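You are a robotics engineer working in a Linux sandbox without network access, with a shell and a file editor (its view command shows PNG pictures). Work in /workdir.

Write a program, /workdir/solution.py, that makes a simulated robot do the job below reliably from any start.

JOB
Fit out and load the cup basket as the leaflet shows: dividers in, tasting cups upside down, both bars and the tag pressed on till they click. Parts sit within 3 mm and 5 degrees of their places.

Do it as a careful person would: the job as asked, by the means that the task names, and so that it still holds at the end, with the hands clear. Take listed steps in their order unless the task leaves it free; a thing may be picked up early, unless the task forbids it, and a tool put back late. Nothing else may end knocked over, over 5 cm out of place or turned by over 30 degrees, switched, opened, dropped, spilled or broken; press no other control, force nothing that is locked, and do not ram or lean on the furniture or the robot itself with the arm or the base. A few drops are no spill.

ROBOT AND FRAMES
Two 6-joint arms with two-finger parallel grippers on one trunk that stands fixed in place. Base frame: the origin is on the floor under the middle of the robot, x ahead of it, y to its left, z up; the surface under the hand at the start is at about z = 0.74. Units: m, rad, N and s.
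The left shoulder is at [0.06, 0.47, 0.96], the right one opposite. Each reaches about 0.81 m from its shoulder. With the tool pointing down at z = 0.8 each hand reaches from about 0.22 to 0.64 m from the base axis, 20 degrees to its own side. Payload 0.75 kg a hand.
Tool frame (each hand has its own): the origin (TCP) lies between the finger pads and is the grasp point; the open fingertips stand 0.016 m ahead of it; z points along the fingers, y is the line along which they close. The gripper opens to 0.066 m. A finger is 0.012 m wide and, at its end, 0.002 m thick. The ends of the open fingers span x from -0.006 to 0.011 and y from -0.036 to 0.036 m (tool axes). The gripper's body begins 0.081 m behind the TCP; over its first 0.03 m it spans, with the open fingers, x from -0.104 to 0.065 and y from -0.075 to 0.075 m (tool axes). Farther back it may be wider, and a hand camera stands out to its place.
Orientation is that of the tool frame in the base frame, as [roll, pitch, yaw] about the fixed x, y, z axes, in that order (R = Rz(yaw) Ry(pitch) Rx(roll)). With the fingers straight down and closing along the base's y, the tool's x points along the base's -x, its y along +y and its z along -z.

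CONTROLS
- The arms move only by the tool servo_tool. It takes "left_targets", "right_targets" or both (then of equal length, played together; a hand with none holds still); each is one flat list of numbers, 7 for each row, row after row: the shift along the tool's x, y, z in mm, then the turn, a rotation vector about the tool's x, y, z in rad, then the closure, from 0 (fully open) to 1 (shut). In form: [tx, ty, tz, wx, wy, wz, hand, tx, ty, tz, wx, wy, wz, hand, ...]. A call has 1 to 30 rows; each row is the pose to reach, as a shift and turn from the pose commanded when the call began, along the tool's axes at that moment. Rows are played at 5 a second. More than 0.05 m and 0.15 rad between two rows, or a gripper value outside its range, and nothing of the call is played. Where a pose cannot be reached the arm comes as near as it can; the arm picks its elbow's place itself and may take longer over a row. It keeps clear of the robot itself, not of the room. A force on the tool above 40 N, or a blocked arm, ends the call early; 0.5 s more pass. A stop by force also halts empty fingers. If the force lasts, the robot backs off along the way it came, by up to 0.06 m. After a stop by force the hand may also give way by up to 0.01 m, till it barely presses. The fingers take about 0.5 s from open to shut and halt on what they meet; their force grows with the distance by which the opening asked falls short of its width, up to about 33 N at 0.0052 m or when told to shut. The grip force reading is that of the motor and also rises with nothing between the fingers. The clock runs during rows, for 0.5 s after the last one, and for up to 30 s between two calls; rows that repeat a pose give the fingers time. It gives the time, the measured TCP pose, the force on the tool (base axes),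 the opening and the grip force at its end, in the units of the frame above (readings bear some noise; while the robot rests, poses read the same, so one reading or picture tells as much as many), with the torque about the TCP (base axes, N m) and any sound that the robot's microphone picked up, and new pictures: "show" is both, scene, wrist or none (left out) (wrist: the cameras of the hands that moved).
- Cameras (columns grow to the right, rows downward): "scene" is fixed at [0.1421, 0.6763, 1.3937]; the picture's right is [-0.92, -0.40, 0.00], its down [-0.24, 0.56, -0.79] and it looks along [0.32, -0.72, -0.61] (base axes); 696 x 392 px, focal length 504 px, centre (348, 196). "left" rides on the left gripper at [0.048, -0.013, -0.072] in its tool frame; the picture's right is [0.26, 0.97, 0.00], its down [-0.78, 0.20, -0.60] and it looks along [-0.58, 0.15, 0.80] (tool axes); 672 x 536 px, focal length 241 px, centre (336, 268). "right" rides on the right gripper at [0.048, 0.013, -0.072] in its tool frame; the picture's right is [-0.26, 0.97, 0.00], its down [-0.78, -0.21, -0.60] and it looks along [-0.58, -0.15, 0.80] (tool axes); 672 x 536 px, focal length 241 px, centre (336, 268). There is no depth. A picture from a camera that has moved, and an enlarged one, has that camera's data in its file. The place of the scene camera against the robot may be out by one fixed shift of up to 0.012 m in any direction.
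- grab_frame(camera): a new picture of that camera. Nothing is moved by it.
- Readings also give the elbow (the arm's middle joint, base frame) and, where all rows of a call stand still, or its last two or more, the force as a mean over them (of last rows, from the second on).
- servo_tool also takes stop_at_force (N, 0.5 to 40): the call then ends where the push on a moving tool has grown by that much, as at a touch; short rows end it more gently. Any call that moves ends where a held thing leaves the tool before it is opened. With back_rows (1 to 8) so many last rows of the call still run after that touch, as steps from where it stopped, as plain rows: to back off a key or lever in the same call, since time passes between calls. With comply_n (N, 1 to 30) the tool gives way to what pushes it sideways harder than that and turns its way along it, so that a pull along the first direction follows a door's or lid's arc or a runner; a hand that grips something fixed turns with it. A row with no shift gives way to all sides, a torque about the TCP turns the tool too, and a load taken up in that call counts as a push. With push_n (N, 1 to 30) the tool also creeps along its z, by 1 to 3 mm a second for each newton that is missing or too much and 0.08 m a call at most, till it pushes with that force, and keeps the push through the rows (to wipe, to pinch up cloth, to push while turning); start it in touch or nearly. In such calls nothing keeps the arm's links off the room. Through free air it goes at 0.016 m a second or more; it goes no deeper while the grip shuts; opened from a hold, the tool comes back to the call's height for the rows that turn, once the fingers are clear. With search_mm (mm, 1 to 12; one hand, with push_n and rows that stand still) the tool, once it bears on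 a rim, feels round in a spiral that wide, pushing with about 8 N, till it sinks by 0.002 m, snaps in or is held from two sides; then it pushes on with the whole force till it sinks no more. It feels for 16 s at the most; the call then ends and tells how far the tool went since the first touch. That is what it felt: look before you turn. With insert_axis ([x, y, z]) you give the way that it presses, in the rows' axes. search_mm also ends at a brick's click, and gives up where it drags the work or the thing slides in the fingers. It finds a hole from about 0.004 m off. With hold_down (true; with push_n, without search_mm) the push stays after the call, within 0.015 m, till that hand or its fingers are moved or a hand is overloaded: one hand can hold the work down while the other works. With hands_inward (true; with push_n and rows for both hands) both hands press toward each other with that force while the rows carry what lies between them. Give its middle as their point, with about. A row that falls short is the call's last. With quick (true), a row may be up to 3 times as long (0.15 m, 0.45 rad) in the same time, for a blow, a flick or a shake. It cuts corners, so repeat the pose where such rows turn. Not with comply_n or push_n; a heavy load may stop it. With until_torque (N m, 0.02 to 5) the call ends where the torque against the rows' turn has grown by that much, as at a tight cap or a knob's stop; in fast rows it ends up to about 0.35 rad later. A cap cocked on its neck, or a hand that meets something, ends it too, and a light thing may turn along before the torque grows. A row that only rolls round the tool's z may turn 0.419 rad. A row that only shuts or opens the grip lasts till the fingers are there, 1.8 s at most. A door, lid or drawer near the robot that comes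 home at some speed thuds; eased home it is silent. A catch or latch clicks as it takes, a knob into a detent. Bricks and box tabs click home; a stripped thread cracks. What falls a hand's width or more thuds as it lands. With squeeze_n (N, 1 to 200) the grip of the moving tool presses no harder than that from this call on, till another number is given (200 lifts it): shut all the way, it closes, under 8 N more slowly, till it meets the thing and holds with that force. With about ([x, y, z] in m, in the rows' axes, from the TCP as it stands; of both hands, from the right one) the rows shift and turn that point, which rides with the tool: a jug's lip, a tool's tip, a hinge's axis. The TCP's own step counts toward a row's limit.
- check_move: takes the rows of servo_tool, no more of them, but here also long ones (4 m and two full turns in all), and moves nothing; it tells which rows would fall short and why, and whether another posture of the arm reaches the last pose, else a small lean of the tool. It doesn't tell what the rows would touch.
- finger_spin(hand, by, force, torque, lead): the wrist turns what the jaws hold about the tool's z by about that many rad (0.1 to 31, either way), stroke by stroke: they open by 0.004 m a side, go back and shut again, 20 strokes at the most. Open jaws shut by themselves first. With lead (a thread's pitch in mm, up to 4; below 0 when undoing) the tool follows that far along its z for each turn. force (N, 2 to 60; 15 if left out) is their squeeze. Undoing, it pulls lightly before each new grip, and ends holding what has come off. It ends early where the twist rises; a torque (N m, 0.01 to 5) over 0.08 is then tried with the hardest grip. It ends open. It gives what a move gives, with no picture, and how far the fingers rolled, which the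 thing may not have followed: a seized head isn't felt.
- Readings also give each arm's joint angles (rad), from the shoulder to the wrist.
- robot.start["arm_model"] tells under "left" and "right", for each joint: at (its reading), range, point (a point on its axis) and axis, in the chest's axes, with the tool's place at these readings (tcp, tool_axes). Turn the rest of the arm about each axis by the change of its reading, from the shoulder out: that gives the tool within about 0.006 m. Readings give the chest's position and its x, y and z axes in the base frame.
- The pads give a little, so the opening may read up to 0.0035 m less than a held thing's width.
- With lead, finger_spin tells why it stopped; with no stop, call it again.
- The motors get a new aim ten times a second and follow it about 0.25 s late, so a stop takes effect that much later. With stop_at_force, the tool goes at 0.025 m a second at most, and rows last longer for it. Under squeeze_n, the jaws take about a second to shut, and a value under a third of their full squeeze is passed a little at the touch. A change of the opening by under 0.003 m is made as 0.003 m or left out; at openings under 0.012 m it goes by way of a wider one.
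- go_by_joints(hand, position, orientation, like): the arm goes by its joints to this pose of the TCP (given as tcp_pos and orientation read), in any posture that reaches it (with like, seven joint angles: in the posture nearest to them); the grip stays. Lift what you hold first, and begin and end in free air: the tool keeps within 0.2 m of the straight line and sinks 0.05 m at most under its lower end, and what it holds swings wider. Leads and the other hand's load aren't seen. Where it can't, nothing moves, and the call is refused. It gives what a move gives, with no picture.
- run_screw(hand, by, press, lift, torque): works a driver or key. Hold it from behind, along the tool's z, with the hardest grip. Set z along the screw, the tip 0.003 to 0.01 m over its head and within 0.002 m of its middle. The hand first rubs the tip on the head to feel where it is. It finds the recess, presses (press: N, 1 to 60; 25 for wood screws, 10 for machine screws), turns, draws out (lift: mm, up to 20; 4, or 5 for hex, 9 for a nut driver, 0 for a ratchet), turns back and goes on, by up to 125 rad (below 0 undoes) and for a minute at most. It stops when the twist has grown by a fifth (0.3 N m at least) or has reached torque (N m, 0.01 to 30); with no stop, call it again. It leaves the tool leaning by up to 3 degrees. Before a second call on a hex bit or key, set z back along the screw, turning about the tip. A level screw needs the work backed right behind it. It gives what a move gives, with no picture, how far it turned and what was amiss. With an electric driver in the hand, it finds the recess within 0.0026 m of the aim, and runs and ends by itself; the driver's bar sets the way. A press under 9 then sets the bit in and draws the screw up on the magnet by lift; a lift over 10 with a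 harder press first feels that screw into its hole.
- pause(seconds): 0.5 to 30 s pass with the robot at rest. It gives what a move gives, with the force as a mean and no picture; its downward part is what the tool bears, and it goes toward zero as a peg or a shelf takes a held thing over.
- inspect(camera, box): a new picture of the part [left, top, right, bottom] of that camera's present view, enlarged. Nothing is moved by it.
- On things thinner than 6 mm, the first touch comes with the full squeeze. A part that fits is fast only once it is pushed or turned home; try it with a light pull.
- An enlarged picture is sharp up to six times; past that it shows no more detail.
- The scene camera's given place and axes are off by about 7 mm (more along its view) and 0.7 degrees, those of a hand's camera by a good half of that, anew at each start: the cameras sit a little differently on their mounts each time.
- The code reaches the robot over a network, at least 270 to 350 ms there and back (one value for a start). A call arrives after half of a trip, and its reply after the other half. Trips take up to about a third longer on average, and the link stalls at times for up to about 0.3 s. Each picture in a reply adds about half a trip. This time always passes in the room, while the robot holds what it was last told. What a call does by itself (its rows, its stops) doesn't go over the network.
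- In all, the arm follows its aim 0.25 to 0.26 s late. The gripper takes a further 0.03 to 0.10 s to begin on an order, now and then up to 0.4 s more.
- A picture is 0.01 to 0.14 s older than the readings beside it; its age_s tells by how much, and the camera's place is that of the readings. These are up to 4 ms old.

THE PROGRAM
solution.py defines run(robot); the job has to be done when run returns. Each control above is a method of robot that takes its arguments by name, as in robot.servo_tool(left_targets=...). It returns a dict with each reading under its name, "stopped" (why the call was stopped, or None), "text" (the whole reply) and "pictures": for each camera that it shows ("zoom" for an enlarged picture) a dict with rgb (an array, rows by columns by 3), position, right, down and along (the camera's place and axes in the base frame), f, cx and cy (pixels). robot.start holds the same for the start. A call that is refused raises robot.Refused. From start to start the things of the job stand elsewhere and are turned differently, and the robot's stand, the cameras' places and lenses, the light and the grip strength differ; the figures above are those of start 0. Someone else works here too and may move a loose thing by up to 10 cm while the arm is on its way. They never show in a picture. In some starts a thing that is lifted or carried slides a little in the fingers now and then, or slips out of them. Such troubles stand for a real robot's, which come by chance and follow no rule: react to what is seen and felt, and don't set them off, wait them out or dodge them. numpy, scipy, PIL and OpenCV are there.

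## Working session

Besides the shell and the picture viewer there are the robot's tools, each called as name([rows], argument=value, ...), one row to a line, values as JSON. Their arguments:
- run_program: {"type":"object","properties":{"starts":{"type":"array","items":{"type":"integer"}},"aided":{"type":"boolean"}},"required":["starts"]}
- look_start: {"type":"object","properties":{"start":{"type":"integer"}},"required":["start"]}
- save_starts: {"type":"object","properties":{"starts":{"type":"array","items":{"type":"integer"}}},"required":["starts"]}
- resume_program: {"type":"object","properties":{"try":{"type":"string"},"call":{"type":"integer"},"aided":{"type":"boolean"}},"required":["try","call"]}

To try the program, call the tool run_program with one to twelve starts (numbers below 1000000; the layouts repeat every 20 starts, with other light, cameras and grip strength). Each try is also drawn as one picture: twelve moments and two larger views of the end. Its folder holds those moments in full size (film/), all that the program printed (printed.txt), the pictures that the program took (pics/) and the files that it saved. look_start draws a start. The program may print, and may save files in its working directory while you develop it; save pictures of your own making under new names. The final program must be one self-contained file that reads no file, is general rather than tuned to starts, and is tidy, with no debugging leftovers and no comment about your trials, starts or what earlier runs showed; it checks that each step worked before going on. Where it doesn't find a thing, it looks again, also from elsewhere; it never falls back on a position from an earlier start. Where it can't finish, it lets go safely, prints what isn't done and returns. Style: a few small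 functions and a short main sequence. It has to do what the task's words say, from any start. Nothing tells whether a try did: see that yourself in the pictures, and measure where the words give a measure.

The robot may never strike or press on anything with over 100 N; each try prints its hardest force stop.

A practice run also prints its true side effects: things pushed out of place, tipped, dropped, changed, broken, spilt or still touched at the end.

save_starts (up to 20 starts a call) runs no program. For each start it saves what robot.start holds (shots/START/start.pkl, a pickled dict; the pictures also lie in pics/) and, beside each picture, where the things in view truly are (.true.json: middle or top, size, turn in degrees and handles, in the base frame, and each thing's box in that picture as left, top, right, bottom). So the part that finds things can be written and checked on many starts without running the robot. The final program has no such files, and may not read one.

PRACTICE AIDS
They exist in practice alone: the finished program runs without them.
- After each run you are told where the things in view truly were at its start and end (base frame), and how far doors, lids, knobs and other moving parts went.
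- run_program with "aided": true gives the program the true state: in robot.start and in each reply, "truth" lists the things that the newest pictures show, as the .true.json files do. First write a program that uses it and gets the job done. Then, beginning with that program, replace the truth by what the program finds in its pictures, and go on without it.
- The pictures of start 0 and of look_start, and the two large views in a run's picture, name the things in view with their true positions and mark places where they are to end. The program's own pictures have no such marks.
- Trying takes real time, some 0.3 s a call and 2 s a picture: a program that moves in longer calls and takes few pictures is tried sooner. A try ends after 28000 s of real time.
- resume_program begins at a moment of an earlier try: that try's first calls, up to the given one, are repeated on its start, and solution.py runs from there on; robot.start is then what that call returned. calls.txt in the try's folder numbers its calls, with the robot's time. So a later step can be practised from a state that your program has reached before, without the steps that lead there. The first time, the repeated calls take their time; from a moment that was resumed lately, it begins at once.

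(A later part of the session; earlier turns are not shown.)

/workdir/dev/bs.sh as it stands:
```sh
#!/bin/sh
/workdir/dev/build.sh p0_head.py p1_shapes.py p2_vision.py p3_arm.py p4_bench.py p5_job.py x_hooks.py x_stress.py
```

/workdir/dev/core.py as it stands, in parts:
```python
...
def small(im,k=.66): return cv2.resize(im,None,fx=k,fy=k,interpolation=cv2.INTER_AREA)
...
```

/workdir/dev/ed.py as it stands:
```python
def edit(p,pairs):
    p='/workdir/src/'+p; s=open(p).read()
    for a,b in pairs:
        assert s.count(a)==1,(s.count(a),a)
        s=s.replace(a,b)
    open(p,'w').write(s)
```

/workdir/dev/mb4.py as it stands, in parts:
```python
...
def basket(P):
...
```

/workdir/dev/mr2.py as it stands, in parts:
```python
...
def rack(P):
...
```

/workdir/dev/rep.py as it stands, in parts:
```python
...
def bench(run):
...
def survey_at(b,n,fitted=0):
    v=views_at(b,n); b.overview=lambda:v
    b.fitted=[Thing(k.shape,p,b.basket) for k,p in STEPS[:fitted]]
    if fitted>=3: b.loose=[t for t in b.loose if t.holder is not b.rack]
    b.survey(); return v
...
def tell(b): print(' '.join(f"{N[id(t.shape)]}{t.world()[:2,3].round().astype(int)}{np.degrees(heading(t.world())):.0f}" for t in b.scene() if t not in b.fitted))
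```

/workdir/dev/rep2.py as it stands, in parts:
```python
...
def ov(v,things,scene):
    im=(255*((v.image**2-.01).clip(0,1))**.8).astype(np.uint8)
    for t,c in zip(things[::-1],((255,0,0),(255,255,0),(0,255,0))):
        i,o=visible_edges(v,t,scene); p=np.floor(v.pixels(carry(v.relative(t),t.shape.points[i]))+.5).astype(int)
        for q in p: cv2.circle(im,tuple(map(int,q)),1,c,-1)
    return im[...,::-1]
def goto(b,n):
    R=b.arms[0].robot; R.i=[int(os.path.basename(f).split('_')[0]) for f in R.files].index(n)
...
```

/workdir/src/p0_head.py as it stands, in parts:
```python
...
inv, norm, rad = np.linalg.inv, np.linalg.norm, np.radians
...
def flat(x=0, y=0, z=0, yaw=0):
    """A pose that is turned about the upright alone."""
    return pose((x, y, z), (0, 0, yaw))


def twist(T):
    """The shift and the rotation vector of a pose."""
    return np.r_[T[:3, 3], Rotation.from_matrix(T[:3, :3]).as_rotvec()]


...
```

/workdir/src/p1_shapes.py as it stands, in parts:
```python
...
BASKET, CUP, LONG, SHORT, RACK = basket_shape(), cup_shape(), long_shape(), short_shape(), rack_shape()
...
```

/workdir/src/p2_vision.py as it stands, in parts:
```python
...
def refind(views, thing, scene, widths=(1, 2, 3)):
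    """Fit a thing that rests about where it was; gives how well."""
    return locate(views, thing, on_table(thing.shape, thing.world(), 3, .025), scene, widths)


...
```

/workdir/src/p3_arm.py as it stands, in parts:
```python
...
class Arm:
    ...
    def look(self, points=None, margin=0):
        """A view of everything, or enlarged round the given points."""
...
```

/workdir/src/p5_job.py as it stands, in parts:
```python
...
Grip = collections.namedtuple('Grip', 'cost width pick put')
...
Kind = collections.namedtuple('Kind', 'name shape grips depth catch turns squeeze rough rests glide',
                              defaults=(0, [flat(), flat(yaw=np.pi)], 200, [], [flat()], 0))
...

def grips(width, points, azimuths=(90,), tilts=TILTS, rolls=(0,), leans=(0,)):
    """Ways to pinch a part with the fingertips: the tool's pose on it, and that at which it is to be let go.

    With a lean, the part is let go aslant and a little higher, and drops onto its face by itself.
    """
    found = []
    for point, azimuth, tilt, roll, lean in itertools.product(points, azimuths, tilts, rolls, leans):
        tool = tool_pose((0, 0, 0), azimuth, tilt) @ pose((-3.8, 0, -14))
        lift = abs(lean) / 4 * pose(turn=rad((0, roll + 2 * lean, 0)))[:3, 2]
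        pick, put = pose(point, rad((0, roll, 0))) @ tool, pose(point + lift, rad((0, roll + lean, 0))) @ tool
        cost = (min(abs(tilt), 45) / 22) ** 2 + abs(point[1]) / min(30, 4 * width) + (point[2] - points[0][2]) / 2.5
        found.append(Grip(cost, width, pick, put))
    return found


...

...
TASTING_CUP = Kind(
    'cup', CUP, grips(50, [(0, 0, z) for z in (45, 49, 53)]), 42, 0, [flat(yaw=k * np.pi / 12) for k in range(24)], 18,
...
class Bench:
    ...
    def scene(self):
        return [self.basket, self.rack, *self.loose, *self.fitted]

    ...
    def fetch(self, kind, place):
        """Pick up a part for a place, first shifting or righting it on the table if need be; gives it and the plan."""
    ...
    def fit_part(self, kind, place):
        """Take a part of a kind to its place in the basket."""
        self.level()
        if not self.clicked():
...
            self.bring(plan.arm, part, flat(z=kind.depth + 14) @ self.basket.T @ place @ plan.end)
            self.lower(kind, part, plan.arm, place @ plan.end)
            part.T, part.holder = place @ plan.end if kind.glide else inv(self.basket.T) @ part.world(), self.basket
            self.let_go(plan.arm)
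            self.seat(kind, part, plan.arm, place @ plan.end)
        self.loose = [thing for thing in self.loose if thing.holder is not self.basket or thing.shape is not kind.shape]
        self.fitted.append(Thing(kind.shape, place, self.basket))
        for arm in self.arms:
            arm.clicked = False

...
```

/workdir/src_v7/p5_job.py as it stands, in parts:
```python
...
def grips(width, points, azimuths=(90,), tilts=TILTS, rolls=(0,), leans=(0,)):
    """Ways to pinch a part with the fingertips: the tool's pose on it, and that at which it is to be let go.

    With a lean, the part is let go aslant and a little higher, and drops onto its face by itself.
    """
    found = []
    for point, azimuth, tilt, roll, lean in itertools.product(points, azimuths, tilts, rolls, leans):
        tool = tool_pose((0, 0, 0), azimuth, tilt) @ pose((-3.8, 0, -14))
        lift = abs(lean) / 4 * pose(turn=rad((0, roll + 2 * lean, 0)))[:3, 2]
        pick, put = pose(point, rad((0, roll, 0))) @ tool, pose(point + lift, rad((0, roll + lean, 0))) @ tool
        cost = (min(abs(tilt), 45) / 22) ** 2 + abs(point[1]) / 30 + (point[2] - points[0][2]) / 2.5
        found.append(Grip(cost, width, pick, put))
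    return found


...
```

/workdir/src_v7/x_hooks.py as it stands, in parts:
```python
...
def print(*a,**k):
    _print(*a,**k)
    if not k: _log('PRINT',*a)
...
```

```bash
cd /workdir/dev && python - <<'E'
from ed import edit
edit('p5_job.py',[
("abs(point[1]) / min(30, 4 * width) +","abs(point[1]) / 30 +"),
("rolls=(0,), leans=(0,)):","rolls=(0,), leans=(0,), penalty=0):"),
("Grip(cost, width, pick, put)","Grip(cost + penalty, width, pick, put)"),
("LONG_DIVIDER = Kind('long divider', LONG, grips(4, [(0, -y, 24) for y in (0, 66)]), 38)",
 "# A divider is best held over its middle: held off it, it swings down whenever it slides.\n"
 "LONG_DIVIDER = Kind('long divider', LONG, grips(4, [(0, 0, 24)]) + grips(4, [(0, -66, 24)], penalty=2), 38)"),
("SHORT_DIVIDER = Kind('short divider', SHORT, grips(4, [(0, 0, 31)]), 42, glide=16)",
 "SHORT_DIVIDER = Kind(\n    'short divider', SHORT, grips(4, [(0, 0, 31)]) + grips(4, [(0, -24, 24)], penalty=8), 42, glide=16)"),
("self.fetch(kind, flat(z=1.4 * kind.glide) @ self.basket.T @ place)","self.fetch(kind, flat(z=1.4 * kind.glide) @ self.basket.T @ place)"),
])
E
cd ..; dev/par.sh t8.py > tmp/plan_v8.txt; cut -c1-80 tmp/plan_v8.txt | sed 's/\[[^]]*\]//g; s/c[RL][0-9:]*//g' | tr '\n' ' '; echo; diff <(sed 's/.*| l[^ ]* s[^ ]* s[^ ]*//; s/ [0-9]*$//' tmp/plan_v7.txt) <(sed 's/.*| l[^ ]* s[^ ]* s[^ ]*//; s/ [0-9]*$//' tmp/plan_v8.txt) && echo rest same; diff src_v7/p5_job.py src/p5_job.py
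```

```text
0  15 lL10:1 bL16/60:3 | lL27:3 sL22:1 sR42:6     1  30 lL10:1 bL10/59:3 | lL22:2 sL10:1 sL22:4     2  20 lL10:1 bL10/59:3 | lL22:3 sL16:1 sL27:4     3  0 | lL10:1 sL10:1 sL10:1       4  0 | lL27:5 sL27:2 sR37:4       5  0 | lL27:4 sL22:2 sR37:4       6  22 lL10:1 bL16/60:3 | lL27:6 sL27:4 sR42:6     7  0 | lR27:4 sL37:5 sR22:2       8  30 lR10:0 bL16/60:3 | lL27:4 sL22:2 sL42:6     9  0 | lL22:2 sL16:1 sL22:5       10  45 lL10:1 bL32/64:5 | lL22/-68:9 sL32:4 sR42:6    11  25 lR10:1 bL16/60:3 | lL27:3 sL16:1 sL37:4    c 12  0 | lL27:5 sL27:2 sR32:4       13  15 lL10:1 bL10/59:3 | lL27:3 sL16:1 sL37:4    c 14  0 | lL27:6 sL27:2 sR27:6       15  35 lL10:1 bL22/62:4 | lL27:4 sL22:3 sL42:5    c 16  0 | lL10:1 sL10:1 sL16:1       17  10 lL10:1 bL16/60:3 | lL27:3 sL16:1 sL37:4    c 18  40 lL10:1 bL10/59:3 | lL22:3 sL16:1 sL32:4    c 19  0 | lL27:5 sL27:2 sR37:4       
rest same
8,10c8,11
< # turns: those that leave it the same; rough: grips that only serve to shift or right it; rests: ways to lie
< Kind = collections.namedtuple('Kind', 'name shape grips depth catch turns squeeze rough rests',
<                               defaults=(0, [flat(), flat(yaw=np.pi)], 200, [], [flat()]))
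---
> # turns: those that leave it the same; rough: grips that only serve to shift or right it; rests: ways to lie;
> # glide: how far it is left to slide home by itself, where the fingers have no room to follow
> Kind = collections.namedtuple('Kind', 'name shape grips depth catch turns squeeze rough rests glide',
>                               defaults=(0, [flat(), flat(yaw=np.pi)], 200, [], [flat()], 0))
14c15
< def grips(width, points, azimuths=(90,), tilts=TILTS, rolls=(0,), leans=(0,)):
---
> def grips(width, points, azimuths=(90,), tilts=TILTS, rolls=(0,), leans=(0,), penalty=0):
25c26
<         found.append(Grip(cost, width, pick, put))
---
>         found.append(Grip(cost + penalty, width, pick, put))
33,34c34,37
< LONG_DIVIDER = Kind('long divider', LONG, grips(4, [(0, -y, 24) for y in (0, 12, 52, 66)]), 38)
< SHORT_DIVIDER = Kind('short divider', SHORT, grips(4, [(0, -y, 24) for y in (20, 30, 42)]), 42)
---
> # A divider is best held over its middle: held off it, it swings down whenever it slides.
> LONG_DIVIDER = Kind('long divider', LONG, grips(4, [(0, 0, 24)]) + grips(4, [(0, -66, 24)], penalty=2), 38)
> SHORT_DIVIDER = Kind(
>     'short divider', SHORT, grips(4, [(0, 0, 31)]) + grips(4, [(0, -24, 24)], penalty=8), 42, glide=16)
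370c373
<         sinkings = 0
---
>         sinkings, short = 0, kind.catch + kind.glide
375c378
<                 if sinkings == 3 or self.clicked() or seated(misses - (0, 0, kind.catch), 1.5 + kind.catch / 3):
---
>                 if sinkings == 3 or self.clicked() or seated(misses - (0, 0, short), 1.5 + min(short, 6) / 3):
380c383
<                 arm.move(flat(z=kind.catch - 1) @ goal, step=5)
---
>                 arm.move(flat(z=short - 1) @ goal, step=5)
427c430
<             part, plan = self.fetch(kind, self.basket.T @ place)
---
>             part, plan = self.fetch(kind, flat(z=1.4 * kind.glide) @ self.basket.T @ place)
430c433
<             part.T, part.holder = inv(self.basket.T) @ part.world(), self.basket
---
>             part.T, part.holder = place @ plan.end if kind.glide else inv(self.basket.T) @ part.world(), self.basket
```

```bash
cd /workdir/dev && python - <<'E'
from ed import edit
edit('p5_job.py',[
("""            part, plan = self.fetch(kind, flat(z=1.4 * kind.glide) @ self.basket.T @ place)
""","""            roomy = flat(z=1.4 * kind.glide)  # before a glide the fingertips may all but touch what is below them
            part, plan = self.fetch(kind, roomy @ self.basket.T @ place)
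"""),
])
E
cd .. && dev/build.sh p0_head.py p1_shapes.py p2_vision.py p3_arm.py p4_bench.py p5_job.py && awk 'length>120' solution.py; python -c "import solution" && cp solution.py final_v8.py && rm -rf src_v8 && cp -r src src_v8; wc -l solution.py
```

```text
1205 solution.py
```

run_program(starts=[148,149,150,151,152,153,154,155,156,157,158,159])

```text
start 148: the program ran to its end; ended at 1114 s after 470 calls; force stops 0; side effects: none; picture: runs/053_start148/film.png
truly, at the start (base frame, m): 
truly, at the end (base frame, m): long divider middle [0.523, 0.035, 0.769], turned -89.0 degrees; short divider middle [0.524, -0.002, 0.769], turned 1.0 degrees; short divider middle [0.522, 0.07, 0.769], turned 1.0 degrees; tasting cup middle [0.485, 0.106, 0.779], turned -160.0 degrees; tasting cup middle [0.558, 0.108, 0.779], turned 106.0 degrees; tasting cup middle [0.559, 0.035, 0.779], turned 90.0 degrees; tasting cup middle [0.487, 0.033, 0.779], turned 56.0 degrees; tasting cup middle [0.488, -0.037, 0.779], turned 128.0 degrees; tasting cup middle [0.56, -0.036, 0.779], turned 148.0 degrees; hold-down bar middle [0.487, 0.034, 0.82], turned 91.0 degrees; hold-down bar middle [0.559, 0.035, 0.82], turned -89.0 degrees; colour tag middle [0.427, 0.033, 0.774], turned 90.0 degrees; filter cover middle [0.39, -0.57, 0.767], turned -86.0 degrees; orange scrap tray middle [0.56, -0.44, 0.755], turned -90.0 degrees; filter body middle [0.54, -0.64, 0.781], turned -90.0 degrees; clogged mesh sleeve middle [0.39, -0.74, 0.776], turned 90.0 degrees
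Trouble: the short divider is no longer where it was
Done.

start 149: the program ran to its end; ended at 921 s after 407 calls; force stops 0; side effects: none; picture: runs/053_start149/film.png
truly, at the start (base frame, m): 
truly, at the end (base frame, m): long divider middle [0.514, 0.071, 0.769], turned -90.0 degrees; short divider middle [0.514, 0.035, 0.769], turned 0.0 degrees; short divider middle [0.514, 0.107, 0.769], turned 0.0 degrees; tasting cup middle [0.478, 0.141, 0.779], turned 152.0 degrees; tasting cup middle [0.551, 0.143, 0.779], turned 77.0 degrees; tasting cup middle [0.55, 0.07, 0.779], turned 56.0 degrees; tasting cup middle [0.478, 0.07, 0.779], turned 105.0 degrees; tasting cup middle [0.477, -0.002, 0.779], turned 98.0 degrees; tasting cup middle [0.55, -0.002, 0.779], turned 101.0 degrees; hold-down bar middle [0.478, 0.07, 0.82], turned 90.0 degrees; hold-down bar middle [0.55, 0.071, 0.82], turned -90.0 degrees; colour tag middle [0.418, 0.07, 0.774], turned -90.0 degrees; filter cover middle [0.34, -0.52, 0.767], turned -86.0 degrees; orange scrap tray middle [0.51, -0.39, 0.755], turned -90.0 degrees; filter body middle [0.49, -0.59, 0.781], turned -90.0 degrees; divider stand middle [0.322, 0.108, 0.749], turned -79.0 degrees
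Done.

start 150: the program ran to its end; ended at 1104 s after 478 calls; force stops 0; side effects: none; picture: runs/053_start150/film.png
truly, at the start (base frame, m): 
truly, at the end (base frame, m): long divider middle [0.565, 0.029, 0.769], turned -88.0 degrees; short divider middle [0.566, -0.007, 0.769], turned -178.0 degrees; short divider middle [0.564, 0.065, 0.769], turned 2.0 degrees; tasting cup middle [0.527, 0.101, 0.779], turned 34.0 degrees; tasting cup middle [0.6, 0.102, 0.779], turned 37.0 degrees; tasting cup middle [0.601, 0.03, 0.779], turned 92.0 degrees; tasting cup middle [0.529, 0.028, 0.779], turned 133.0 degrees; tasting cup middle [0.531, -0.045, 0.779], turned 132.0 degrees; tasting cup middle [0.603, -0.043, 0.779], turned 150.0 degrees; hold-down bar middle [0.529, 0.028, 0.82], turned 92.0 degrees; hold-down bar middle [0.601, 0.03, 0.82], turned -88.0 degrees; colour tag middle [0.469, 0.026, 0.774], turned 91.0 degrees; filter cover middle [0.44, -0.57, 0.767], turned -86.0 degrees; orange scrap tray middle [0.61, -0.44, 0.755], turned -90.0 degrees; divider stand middle [0.404, 0.049, 0.749], turned -92.0 degrees
Done.

start 151: the program ran to its end; ended at 1028 s after 432 calls; force stops 0; side effects: none; picture: runs/053_start151/film.png
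truly, at the start (base frame, m): 
truly, at the end (base frame, m): long divider middle [0.514, 0.053, 0.769], turned -89.0 degrees; short divider middle [0.514, 0.017, 0.769], turned 1.0 degrees; short divider middle [0.513, 0.089, 0.769], turned 1.0 degrees; tasting cup middle [0.477, 0.124, 0.779], turned 171.0 degrees; tasting cup middle [0.549, 0.125, 0.779], turned 90.0 degrees; tasting cup middle [0.551, 0.052, 0.779], turned 69.0 degrees; tasting cup middle [0.478, 0.052, 0.779], turned 75.0 degrees; tasting cup middle [0.478, -0.02, 0.779], turned 118.0 degrees; tasting cup middle [0.551, -0.02, 0.779], turned 150.0 degrees; hold-down bar middle [0.478, 0.052, 0.82], turned 91.0 degrees; hold-down bar middle [0.55, 0.053, 0.82], turned -89.0 degrees; colour tag middle [0.418, 0.052, 0.774], turned 91.0 degrees; filter cover middle [0.39, -0.57, 0.767], turned -86.0 degrees; orange scrap tray middle [0.56, -0.44, 0.755], turned -90.0 degrees; filter body middle [0.54, -0.64, 0.781], turned -90.0 degrees
Done.

start 152: the program ran to its end; ended at 929 s after 421 calls; force stops 0; side effects: none; picture: runs/053_start152/film.png
truly, at the start (base frame, m): 
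truly, at the end (base frame, m): long divider middle [0.515, 0.02, 0.769], turned -90.0 degrees; short divider middle [0.515, -0.016, 0.769], turned -180.0 degrees; short divider middle [0.515, 0.056, 0.769], turned 0.0 degrees; tasting cup middle [0.48, 0.092, 0.779], turned 86.0 degrees; tasting cup middle [0.551, 0.092, 0.779], turned 51.0 degrees; tasting cup middle [0.551, 0.021, 0.779], turned 61.0 degrees; tasting cup middle [0.478, 0.019, 0.779], turned 98.0 degrees; tasting cup middle [0.48, -0.051, 0.779], turned 118.0 degrees; tasting cup middle [0.552, -0.052, 0.779], turned 121.0 degrees; hold-down bar middle [0.479, 0.02, 0.82], turned -90.0 degrees; hold-down bar middle [0.551, 0.02, 0.82], turned 90.0 degrees; colour tag middle [0.419, 0.02, 0.774], turned -90.0 degrees; filter cover middle [0.34, -0.57, 0.767], turned -86.0 degrees; orange scrap tray middle [0.51, -0.44, 0.755], turned -90.0 degrees; filter body middle [0.49, -0.64, 0.781], turned -90.0 degrees; clogged mesh sleeve middle [0.34, -0.74, 0.776], turned 90.0 degrees
Done.

start 153: the program ran to its end; ended at 1022 s after 433 calls; force stops 0; side effects: none; picture: runs/053_start153/film.png
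truly, at the start (base frame, m): 
truly, at the end (base frame, m): long divider middle [0.513, 0.059, 0.769], turned -88.0 degrees; short divider middle [0.514, 0.023, 0.769], turned 2.0 degrees; short divider middle [0.512, 0.094, 0.769], turned 2.0 degrees; tasting cup middle [0.476, 0.129, 0.779], turned 148.0 degrees; tasting cup middle [0.548, 0.132, 0.779], turned 65.0 degrees; tasting cup middle [0.549, 0.06, 0.779], turned 53.0 degrees; tasting cup middle [0.476, 0.058, 0.779], turned 170.0 degrees; tasting cup middle [0.48, -0.014, 0.779], turned 145.0 degrees; tasting cup middle [0.551, -0.014, 0.779], turned 163.0 degrees; hold-down bar middle [0.477, 0.057, 0.82], turned -88.0 degrees; hold-down bar middle [0.549, 0.059, 0.82], turned -88.0 degrees; colour tag middle [0.417, 0.056, 0.774], turned 91.0 degrees; filter cover middle [0.39, -0.52, 0.767], turned -86.0 degrees; orange scrap tray middle [0.56, -0.39, 0.755], turned -90.0 degrees; clogged mesh sleeve middle [0.39, -0.69, 0.776], turned 90.0 degrees; divider stand middle [0.343, 0.075, 0.749], turned -88.0 degrees
Done.

start 154: the program ran to its end; ended at 1156 s after 475 calls; force stops 0; side effects: none; picture: runs/053_start154/film.png
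truly, at the start (base frame, m): 
truly, at the end (base frame, m): long divider middle [0.515, 0.02, 0.769], turned -90.0 degrees; short divider middle [0.515, -0.016, 0.769], turned 180.0 degrees; short divider middle [0.515, 0.056, 0.769], turned 0.0 degrees; tasting cup middle [0.479, 0.092, 0.779], turned 46.0 degrees; tasting cup middle [0.552, 0.092, 0.779], turned 56.0 degrees; tasting cup middle [0.552, 0.019, 0.779], turned 70.0 degrees; tasting cup middle [0.48, 0.02, 0.779], turned 137.0 degrees; tasting cup middle [0.48, -0.052, 0.779], turned -130.0 degrees; tasting cup middle [0.551, -0.053, 0.779], turned 141.0 degrees; hold-down bar middle [0.479, 0.02, 0.82], turned 90.0 degrees; hold-down bar middle [0.551, 0.02, 0.82], turned -90.0 degrees; colour tag middle [0.419, 0.02, 0.774], turned 90.0 degrees; filter cover middle [0.34, -0.57, 0.767], turned -86.0 degrees; orange scrap tray middle [0.51, -0.44, 0.755], turned -90.0 degrees; filter body middle [0.49, -0.64, 0.781], turned -90.0 degrees; clogged mesh sleeve middle [0.34, -0.74, 0.776], turned 90.0 degrees
Trouble: stopped in row 11 (right hand): the held thing left the tool; the commanded pose is now the measured one
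Trouble: the cup is no longer where it was
Done.

start 155: the program ran to its end; ended at 1245 s after 521 calls; force stops 0; side effects: none; picture: runs/053_start155/film.png
truly, at the start (base frame, m): 
truly, at the end (base frame, m): long divider middle [0.542, 0.066, 0.769], turned -88.0 degrees; short divider middle [0.543, 0.03, 0.769], turned 2.0 degrees; short divider middle [0.541, 0.102, 0.769], turned 2.0 degrees; tasting cup middle [0.504, 0.138, 0.779], turned 166.0 degrees; tasting cup middle [0.576, 0.139, 0.779], turned 59.0 degrees; tasting cup middle [0.578, 0.068, 0.779], turned 75.0 degrees; tasting cup middle [0.58, -0.005, 0.779], turned 87.0 degrees; tasting cup middle [0.507, -0.007, 0.779], turned 144.0 degrees; tasting cup middle [0.506, 0.064, 0.779], turned 135.0 degrees; hold-down bar middle [0.506, 0.065, 0.82], turned -88.0 degrees; hold-down bar middle [0.578, 0.067, 0.82], turned 92.0 degrees; colour tag middle [0.446, 0.063, 0.774], turned 92.0 degrees; filter cover middle [0.44, -0.52, 0.767], turned -86.0 degrees; orange scrap tray middle [0.61, -0.39, 0.755], turned -90.0 degrees; clogged mesh sleeve middle [0.44, -0.69, 0.776], turned 90.0 degrees; filter body middle [0.59, -0.59, 0.781], turned -90.0 degrees
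Trouble: stopped in row 5 (right hand): the held thing left the tool; the commanded pose is now the measured one
Trouble: the cup is no longer where it was
Trouble: the cup is beside its place
Done.

start 156: the program ran to its end; ended at 1085 s after 480 calls; force stops 0; side effects: none; picture: runs/053_start156/film.png
truly, at the start (base frame, m): 
truly, at the end (base frame, m): long divider middle [0.515, 0.12, 0.769], turned -90.0 degrees; short divider middle [0.515, 0.084, 0.769], turned 0.0 degrees; short divider middle [0.515, 0.156, 0.769], turned 0.0 degrees; tasting cup middle [0.478, 0.192, 0.779], turned 179.0 degrees; tasting cup middle [0.551, 0.193, 0.779], turned 43.0 degrees; tasting cup middle [0.55, 0.12, 0.779], turned 83.0 degrees; tasting cup middle [0.479, 0.121, 0.779], turned 89.0 degrees; tasting cup middle [0.479, 0.048, 0.779], turned 121.0 degrees; tasting cup middle [0.551, 0.048, 0.779], turned -177.0 degrees; hold-down bar middle [0.479, 0.12, 0.82], turned -90.0 degrees; hold-down bar middle [0.551, 0.12, 0.82], turned -90.0 degrees; colour tag middle [0.419, 0.12, 0.774], turned 89.0 degrees; filter cover middle [0.34, -0.47, 0.767], turned -86.0 degrees; orange scrap tray middle [0.51, -0.34, 0.755], turned -90.0 degrees; clogged mesh sleeve middle [0.34, -0.64, 0.776], turned 90.0 degrees; filter body middle [0.49, -0.54, 0.781], turned -90.0 degrees
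Trouble: stopped in row 6 (left hand): the held thing left the tool; the commanded pose is now the measured one
Done.

start 157: the program ran to its end; ended at 1161 s after 497 calls; force stops 0; side effects: none; picture: runs/053_start157/film.png
truly, at the start (base frame, m): 
truly, at the end (base frame, m): long divider middle [0.522, 0.048, 0.769], turned -90.0 degrees; short divider middle [0.522, 0.012, 0.769], turned 0.0 degrees; short divider middle [0.522, 0.084, 0.769], turned 0.0 degrees; tasting cup middle [0.485, 0.12, 0.779], turned 177.0 degrees; tasting cup middle [0.557, 0.12, 0.779], turned 90.0 degrees; tasting cup middle [0.558, 0.049, 0.779], turned 134.0 degrees; tasting cup middle [0.486, 0.049, 0.779], turned 103.0 degrees; tasting cup middle [0.486, -0.023, 0.779], turned 136.0 degrees; tasting cup middle [0.558, -0.024, 0.779], turned 162.0 degrees; hold-down bar middle [0.486, 0.048, 0.82], turned -90.0 degrees; hold-down bar middle [0.558, 0.049, 0.82], turned -90.0 degrees; colour tag middle [0.426, 0.048, 0.774], turned 90.0 degrees; filter cover middle [0.39, -0.57, 0.767], turned -86.0 degrees; orange scrap tray middle [0.56, -0.44, 0.755], turned -90.0 degrees; divider stand middle [0.353, 0.092, 0.749], turned -94.0 degrees; filter body middle [0.54, -0.64, 0.781], turned -90.0 degrees
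Trouble: the short divider is no longer where it was
Done.

start 158: the program ran to its end; ended at 1095 s after 454 calls; force stops 0; side effects: none; picture: runs/053_start158/film.png
truly, at the start (base frame, m): 
truly, at the end (base frame, m): long divider middle [0.519, 0.066, 0.769], turned -88.0 degrees; short divider middle [0.52, 0.03, 0.769], turned 2.0 degrees; short divider middle [0.518, 0.102, 0.769], turned 2.0 degrees; tasting cup middle [0.481, 0.137, 0.779], turned 167.0 degrees; tasting cup middle [0.553, 0.139, 0.779], turned 60.0 degrees; tasting cup middle [0.555, 0.066, 0.779], turned 72.0 degrees; tasting cup middle [0.482, 0.065, 0.779], turned 120.0 degrees; tasting cup middle [0.485, -0.007, 0.779], turned 119.0 degrees; tasting cup middle [0.556, -0.005, 0.779], turned 120.0 degrees; hold-down bar middle [0.483, 0.065, 0.82], turned 92.0 degrees; hold-down bar middle [0.555, 0.067, 0.82], turned -88.0 degrees; colour tag middle [0.423, 0.063, 0.774], turned 92.0 degrees; filter cover middle [0.39, -0.52, 0.767], turned -86.0 degrees; orange scrap tray middle [0.56, -0.39, 0.755], turned -90.0 degrees; clogged mesh sleeve middle [0.39, -0.69, 0.776], turned 90.0 degrees; divider stand middle [0.348, 0.078, 0.749], turned -92.0 degrees
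Done.

start 159: the program ran to its end; ended at 1345 s after 578 calls; force stops 0; side effects: none; picture: runs/053_start159/film.png
truly, at the start (base frame, m): 
truly, at the end (base frame, m): long divider middle [0.514, 0.02, 0.769], turned -90.0 degrees; short divider middle [0.514, -0.016, 0.769], turned 180.0 degrees; short divider middle [0.515, 0.055, 0.769], turned 0.0 degrees; tasting cup middle [0.479, 0.092, 0.779], turned 67.0 degrees; tasting cup middle [0.551, 0.092, 0.779], turned 75.0 degrees; tasting cup middle [0.551, 0.02, 0.779], turned 90.0 degrees; tasting cup middle [0.479, 0.019, 0.779], turned 173.0 degrees; tasting cup middle [0.479, -0.051, 0.779], turned 117.0 degrees; tasting cup middle [0.55, -0.053, 0.779], turned 112.0 degrees; hold-down bar middle [0.478, 0.02, 0.82], turned 90.0 degrees; hold-down bar middle [0.55, 0.02, 0.82], turned -90.0 degrees; colour tag middle [0.418, 0.02, 0.774], turned 90.0 degrees; filter cover middle [0.34, -0.57, 0.767], turned -86.0 degrees; orange scrap tray middle [0.51, -0.44, 0.755], turned -90.0 degrees; filter body middle [0.49, -0.64, 0.781], turned -90.0 degrees; clogged mesh sleeve middle [0.34, -0.74, 0.776], turned 90.0 degrees
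Trouble: stopped in row 18 (right hand): the held thing left the tool; the commanded pose is now the measured one
Trouble: the bar is not seated
Trouble: stopped in row 5 (left hand): the held thing left the tool; the commanded pose is now the measured one
Done.
```

```bash
cd /workdir; cat tmp/meas.py | head -30; cat > tmp/s2.py <<'E'
import glob,os,cv2,numpy as np,sys
tiles=[]
for r in sys.argv[1:]:
    d='runs/'+r
    fs=[f for f in sorted(glob.glob(d+'/pics/*.png'),key=lambda f:int(os.path.basename(f).split('_')[0])) if '/000_' not in f]
    k=''.join(os.path.basename(f).split('_')[1][0] for f in fs)
    S=[i for i in range(len(k)) if k[i:i+6]=='lllrrr']
    i=S[-1]; print(r,k,S)
    for j in (S[-2]+5,i-2,i-1,i+5,i+6):
        im=cv2.resize(cv2.imread(fs[j]),(280,223),interpolation=cv2.INTER_AREA); cv2.putText(im,r[9:]+' '+os.path.basename(fs[j]),(3,14),0,.5,(0,0,255),1); tiles.append(im)
cv2.imwrite('tmp/s.png',np.vstack([np.hstack(tiles[i:i+5]) for i in range(0,len(tiles),5)]))
E
python tmp/s2.py 053_start148 053_start157
```

```text
import numpy as np
# start: long, short, short, six cups, two bars, tag (x y in mm) | turns of long, short, short, bar, bar, tag
D='''124 515 20 515 -16 515 56 478 93 551 92 551 21 479 21 480 -51 552 -52 479 20 551 20 419 20|-90 -180 0 -90 -90 90
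125 515 20 515 -16 515 56 479 91 551 93 551 20 478 20 480 -52 552 -52 479 20 551 20 419 20|-90 -180 0 -90 -90 90
126 533 35 533 -2 532 70 496 106 566 108 567 36 496 33 498 -40 570 -38 496 34 568 35 436 33|-89 -179 1 91 -89 -89
127 515 -30 515 -66 515 6 479 43 551 42 550 -30 479 -30 479 -102 551 -102 479 -30 551 -30 419 -30|-90 180 0 -90 -90 -90
128 521 34 522 -2 520 69 485 105 556 107 557 34 488 -38 485 34 558 -38 485 33 557 34 425 32|-89 -179 1 91 -89 90
129 515 70 515 34 515 106 478 141 551 143 550 70 478 71 480 -2 550 -2 479 70 551 70 419 70|-90 0 0 90 -90 -90
130 564 27 565 -9 564 62 526 98 598 101 601 27 529 26 531 -46 602 -44 528 26 600 28 468 24|-89 -179 2 91 -89 91
131 515 52 517 16 515 88 478 123 551 125 551 54 480 51 480 -20 552 -18 479 52 551 53 419 51|-89 1 1 91 -89 90
132 515 20 515 -16 515 56 479 93 552 92 551 21 480 19 479 -51 552 -53 479 20 551 20 419 20|-90 -180 0 -90 90 -90
133 512 57 513 21 511 92 473 127 546 129 549 57 476 56 478 -17 550 -15 476 56 548 58 416 54|-88 2 2 -88 -88 92
134 515 20 515 -16 515 56 480 92 552 92 552 20 480 20 479 -52 551 -53 479 20 551 20 419 20|-90 -180 0 90 -90 90
135 544 68 546 32 543 105 505 138 578 142 580 69 583 -3 506 67 511 -5 508 67 580 70 448 65|-88 2 2 -88 92 92'''
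G=np.array([0,-36j,36j]+[x+1j*y for x in(-36,36) for y in(-72,0,72)]+[-36,36,-96])
for l in D.split('\n'):
    a,b=l.split('|'); v=list(map(float,a.split())); p=np.array(v[1::2])+1j*np.array(v[2::2]); t=np.array(b.split(),float)
    r=(p[9:]-p[9:].mean())@(G[9:]-G[9:].mean()).conj(); r/=abs(r); q=(p-p[9:].mean())/r+G[9:].mean()
    d=abs(q[:,None]-G); e=np.r_[d[:3,:3].min(1),d[3:9,3:9].min(1)]
    print(int(v[0]),'worst divider %.1f cup %.1f mm'%(e[:3].max(),e[3:].max()),'cells',len(set(d[3:9,3:9].argmin(1))),'turn %.1f'%abs((t-np.degrees(np.angle(r))+45)%90-45).max())
053_start148 llzzzrrzzzlllrrrzzzzlllrrrzzzzzzzzzzzzzzzzzzzzzzzlllrrrzzzzzzzzzzzzzzzzzzzzzzzzzzzzzzzzzzzzzzzzzzzzzzzzzzzzzzzzzzzzzzzzzzzzzzzzzzzzzzzzzzzzzzzzzzzzzzzzzzzzzzzz [10, 20, 49]
053_start157 llzzzrrzzzlllrrrzzzzlllrrrzzzzzzzzzzzlllrrrzzzzzzzzzzzzzzzzzzzzzzzzzzzzzzzzzzzzzzzzzzzzzzzzzzzzzzzzzzzzzzzzzzzzzzzzzzzzzzzzzzzzzzzzzzzzzzzzzzzzzzzzzzzzzzzzzzzzzz [10, 20, 37]
```

View /workdir/tmp/s.png

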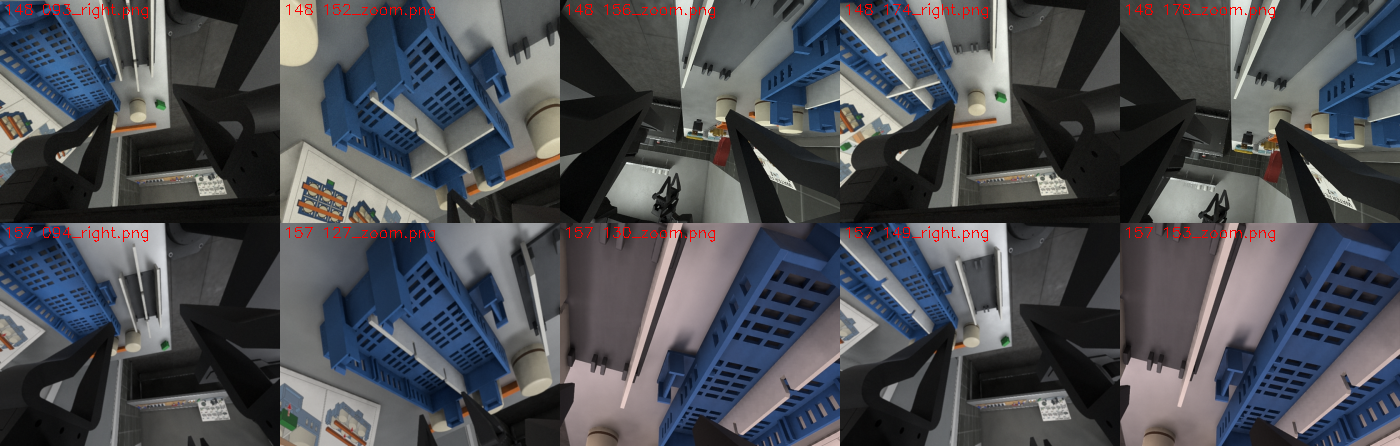

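```bash
cd /workdir && for s in 72 10 89; do awk '/STEP 1/{p=1} p' runs/052_start$s/trace.txt | grep -E "refind|take" | cut -c1-130; done; cat dev/rep2.py; ls runs/052_start10 | grep refind | tr '\n' ' '
```

```text
[67] refind 87 87 [ 0.5 -0.4  0.   0.   0.  -0.2]
[69] refind 93 93 [0.4 0.1 0.  0.  0.  0. ]
[73] take short divider [376.2  26.1] left up [0. 0. 1.] tilt 27 g -3 w 4 cost 2.1 gap 2.7
[97] refind 77 77 [ 1.3  0.6  0.   0.   0.  -0.3]
[99] refind 80 80 [0.2 1.  0.  0.  0.  0. ]
[101] take short divider [308.8  23.7] right up [0. 0. 1.] tilt 37 g -5 w 4 cost 3.8 gap 2.7
[111] refind 81 81 [-1.5 -2.1  0.   0.   0.  -0.3]
[113] refind 94 94 [1.3 1.3 0.  0.  0.  0.1]
[115] take short divider [435.5  51.6] left up [0. 0. 1.] tilt 32 g -4 w 4 cost 3.5 gap 2.9
[135] refind 86 86 [-0.3 -0.6  0.   0.   0.  -0.3]
[137] refind 91 91 [ 0.  -0.8  0.   0.   0.  -0. ]
[140] take short divider [367.4  52.3] right up [0. 0. 1.] tilt 42 g -7 w 4 cost 8.8 gap 2.9
[67] refind 57 57 [ 0.2  2.6  0.   0.   0.  -0.3]
[69] refind 74 74 [0.3 0.1 0.  0.  0.  0.1]
[71] take short divider [354.5 116.5] left up [0. 0. 1.] tilt 16 g -0 w 4 cost 0.9 gap 2.9
[92] refind 52 52 [-0.3  4.9  0.   0.   0.  -0.4]
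[94] refind 77 77 [ 0.1 -0.1  0.   0.   0.   0.1]
[96] take short divider [286.7 105.2] left up [0. 0. 1.] tilt 22 g -2 w 4 cost 4.4 gap 2.9
from rep import *
np.set_printoptions(suppress=True,linewidth=200,precision=1)
def ov(v,things,scene):
    im=(255*((v.image**2-.01).clip(0,1))**.8).astype(np.uint8)
    for t,c in zip(things[::-1],((255,0,0),(255,255,0),(0,255,0))):
        i,o=visible_edges(v,t,scene); p=np.floor(v.pixels(carry(v.relative(t),t.shape.points[i]))+.5).astype(int)
        for q in p: cv2.circle(im,tuple(map(int,q)),1,c,-1)
    return im[...,::-1]
def goto(b,n):
    R=b.arms[0].robot; R.i=[int(os.path.basename(f).split('_')[0]) for f in R.files].index(n)
def held(b,nf):
    b.fitted=[Thing(k.shape,p,b.basket) for k,p in STEPS[:nf]]; kind,place=STEPS[nf]
    if nf: b.loose=[t for t in b.loose if t.shape is not LONG]
    parts=[t for t in b.loose if t.shape is kind.shape]
    parts.sort(key=lambda t: t.world()[1, 3] - norm(t.world()[:3, 3] - shoulder(1)))
    part=parts[nf==2]; plan,end=b.route(kind,part,b.basket.T@place)
    print(plan.arm.name,'g',plan.grip.pick[:3,3],'tilt',np.degrees(np.arccos(-plan.grip.pick[2,2])),'cost',plan.cost)
    part.T,part.holder=inv(plan.grip.put),plan.arm.hand; plan.arm.gap=3
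    return part,plan,place@plan.end
_al=core.align if hasattr(core,'align') else None
def watch(b,arm,part,place,n,ims=None):
    goto(b,n); w=arm.mate; views=[a.look() for a in (arm,w)]
    before=views[1].camera.T=views[1].camera.T@w.bias; scene=[*b.scene(),arm.hand]; T0=part.T
    s=align(views,b.basket,part,scene)
    w.bias=w.bias@pose(*twist(inv(before)@views[1].camera.T).reshape(2,3)/2)
    k=np.array([1,1,1,57.3,57.3,57.3])
    print(n,'sup %.2f'%s,'miss',twist(inv(place)@inv(b.basket.T)@part.world())*k,'slide',twist(inv(T0)@part.T)*k,'B',b.basket.T[:3,3],'tcp',arm.hand.T[:3,3])
    if ims is not None: ims.append(np.vstack([cv2.resize(ov(v,[b.basket,part],scene),(400,319),interpolation=cv2.INTER_AREA) for v in views]))
    return views
if __name__=='__main__':
    b=bench(sys.argv[1]); survey_at(b,0); tell(b)
    part,plan,place=held(b,int(sys.argv[2])); ims=[]
    for n in sys.argv[3:]: watch(b,plan.arm,part,place,int(n),ims)
    cv2.imwrite('/workdir/tmp/s.png',np.hstack(ims[:4]))
v040_refind.jpg v040_refind.pkl v042_refind.jpg v042_refind.pkl v050_refind.jpg v050_refind.pkl v052_refind.jpg v052_refind.pkl v078_refind.jpg v078_refind.pkl v080_refind.jpg v080_refind.pkl v111_refind.jpg v111_refind.pkl v113_refind.jpg v113_refind.pkl v135_refind.jpg v135_refind.pkl v137_refind.jpg v137_refind.pkl 
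```

```bash
cd /workdir/dev && cat > rep3.py <<'E'
from rep2 import *
run,ns,nf,side,pic=sys.argv[1],*map(int,sys.argv[2:6])
b=bench(run)
for n in range(ns+1):
    if n==1: b.basket.T=flat(515,b.basket.T[1,3],b.table); b.rack.T=flat(x=-25)@b.rack.T
    survey_at(b,n,0 if n<2 else nf)
    tell(b)
ims=[]; goto(b,pic); v=b.arms[side].look()
for part in [t for t in b.loose if t.shape is SHORT]:
    T0=part.T; i0=ov(v,[part],b.scene()); s=refind([v],part,b.scene()); print(round(s,2),twist(inv(T0)@part.T)*[1,1,1,57,57,57])
    ims.append(np.hstack([small(i0,.6),small(ov(v,[part],b.scene()),.6)]))
cv2.imwrite('/workdir/tmp/s.png',np.vstack(ims))
E
python rep3.py 053_start148 1 2 1 156
```

```text
BASKET[562  20]-0 RACK[380 -15]-10 LONG[380 -15]-10 SHORT[347  -9]-10 SHORT[414 -21]-10 TAG[320 188]48 CUP[ 420 -186]-90 CUP[394 171]-90 CUP[504 192]-90 CUP[ 517 -159]-90 CUP[ 612 -196]-90 CUP[595 197]-90 BAR[469 297]84 BAR[ 639 -295]68
BASKET[521  34]1 RACK[355 -14]-9 LONG[355 -14]-9 SHORT[321  -9]-9 SHORT[388 -20]-9 TAG[321 187]45 CUP[ 420 -186]-90 CUP[394 171]-90 CUP[ 517 -159]-90 CUP[504 190]-90 CUP[ 612 -196]-90 CUP[595 197]-90 BAR[469 297]84 BAR[ 639 -294]68
0.23 [ 13.1 -16.4   0.    0.    0.    1.3]
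0.25 [ 4.4 -3.6  0.   0.   0.   5. ]
```

View /workdir/tmp/s.png

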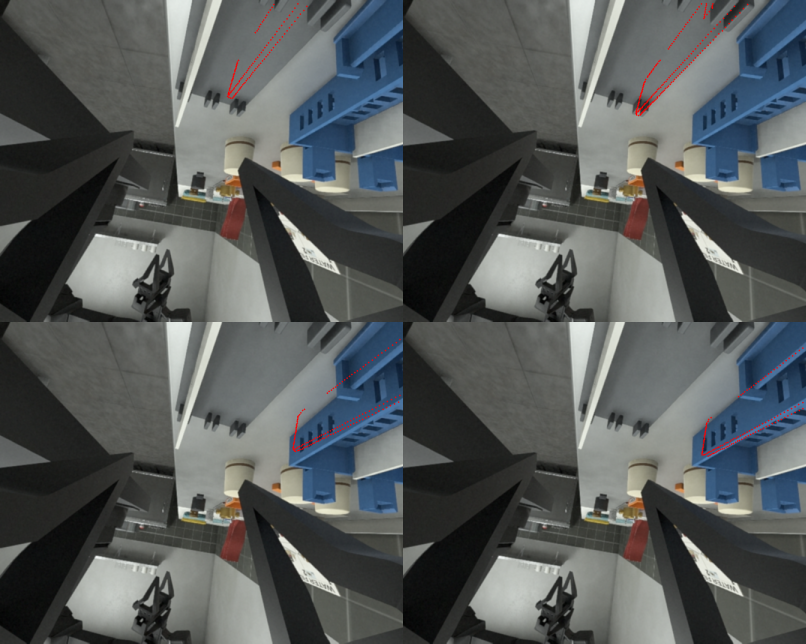

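```bash
cd /workdir/dev && python rep3.py 053_start148 1 2 0 156 | tail -2
```

```text
0.33 [-2.7 -2.   0.   0.   0.  -0.7]
0.19 [ 10.5 -18.    0.    0.    0.   -1.1]
```

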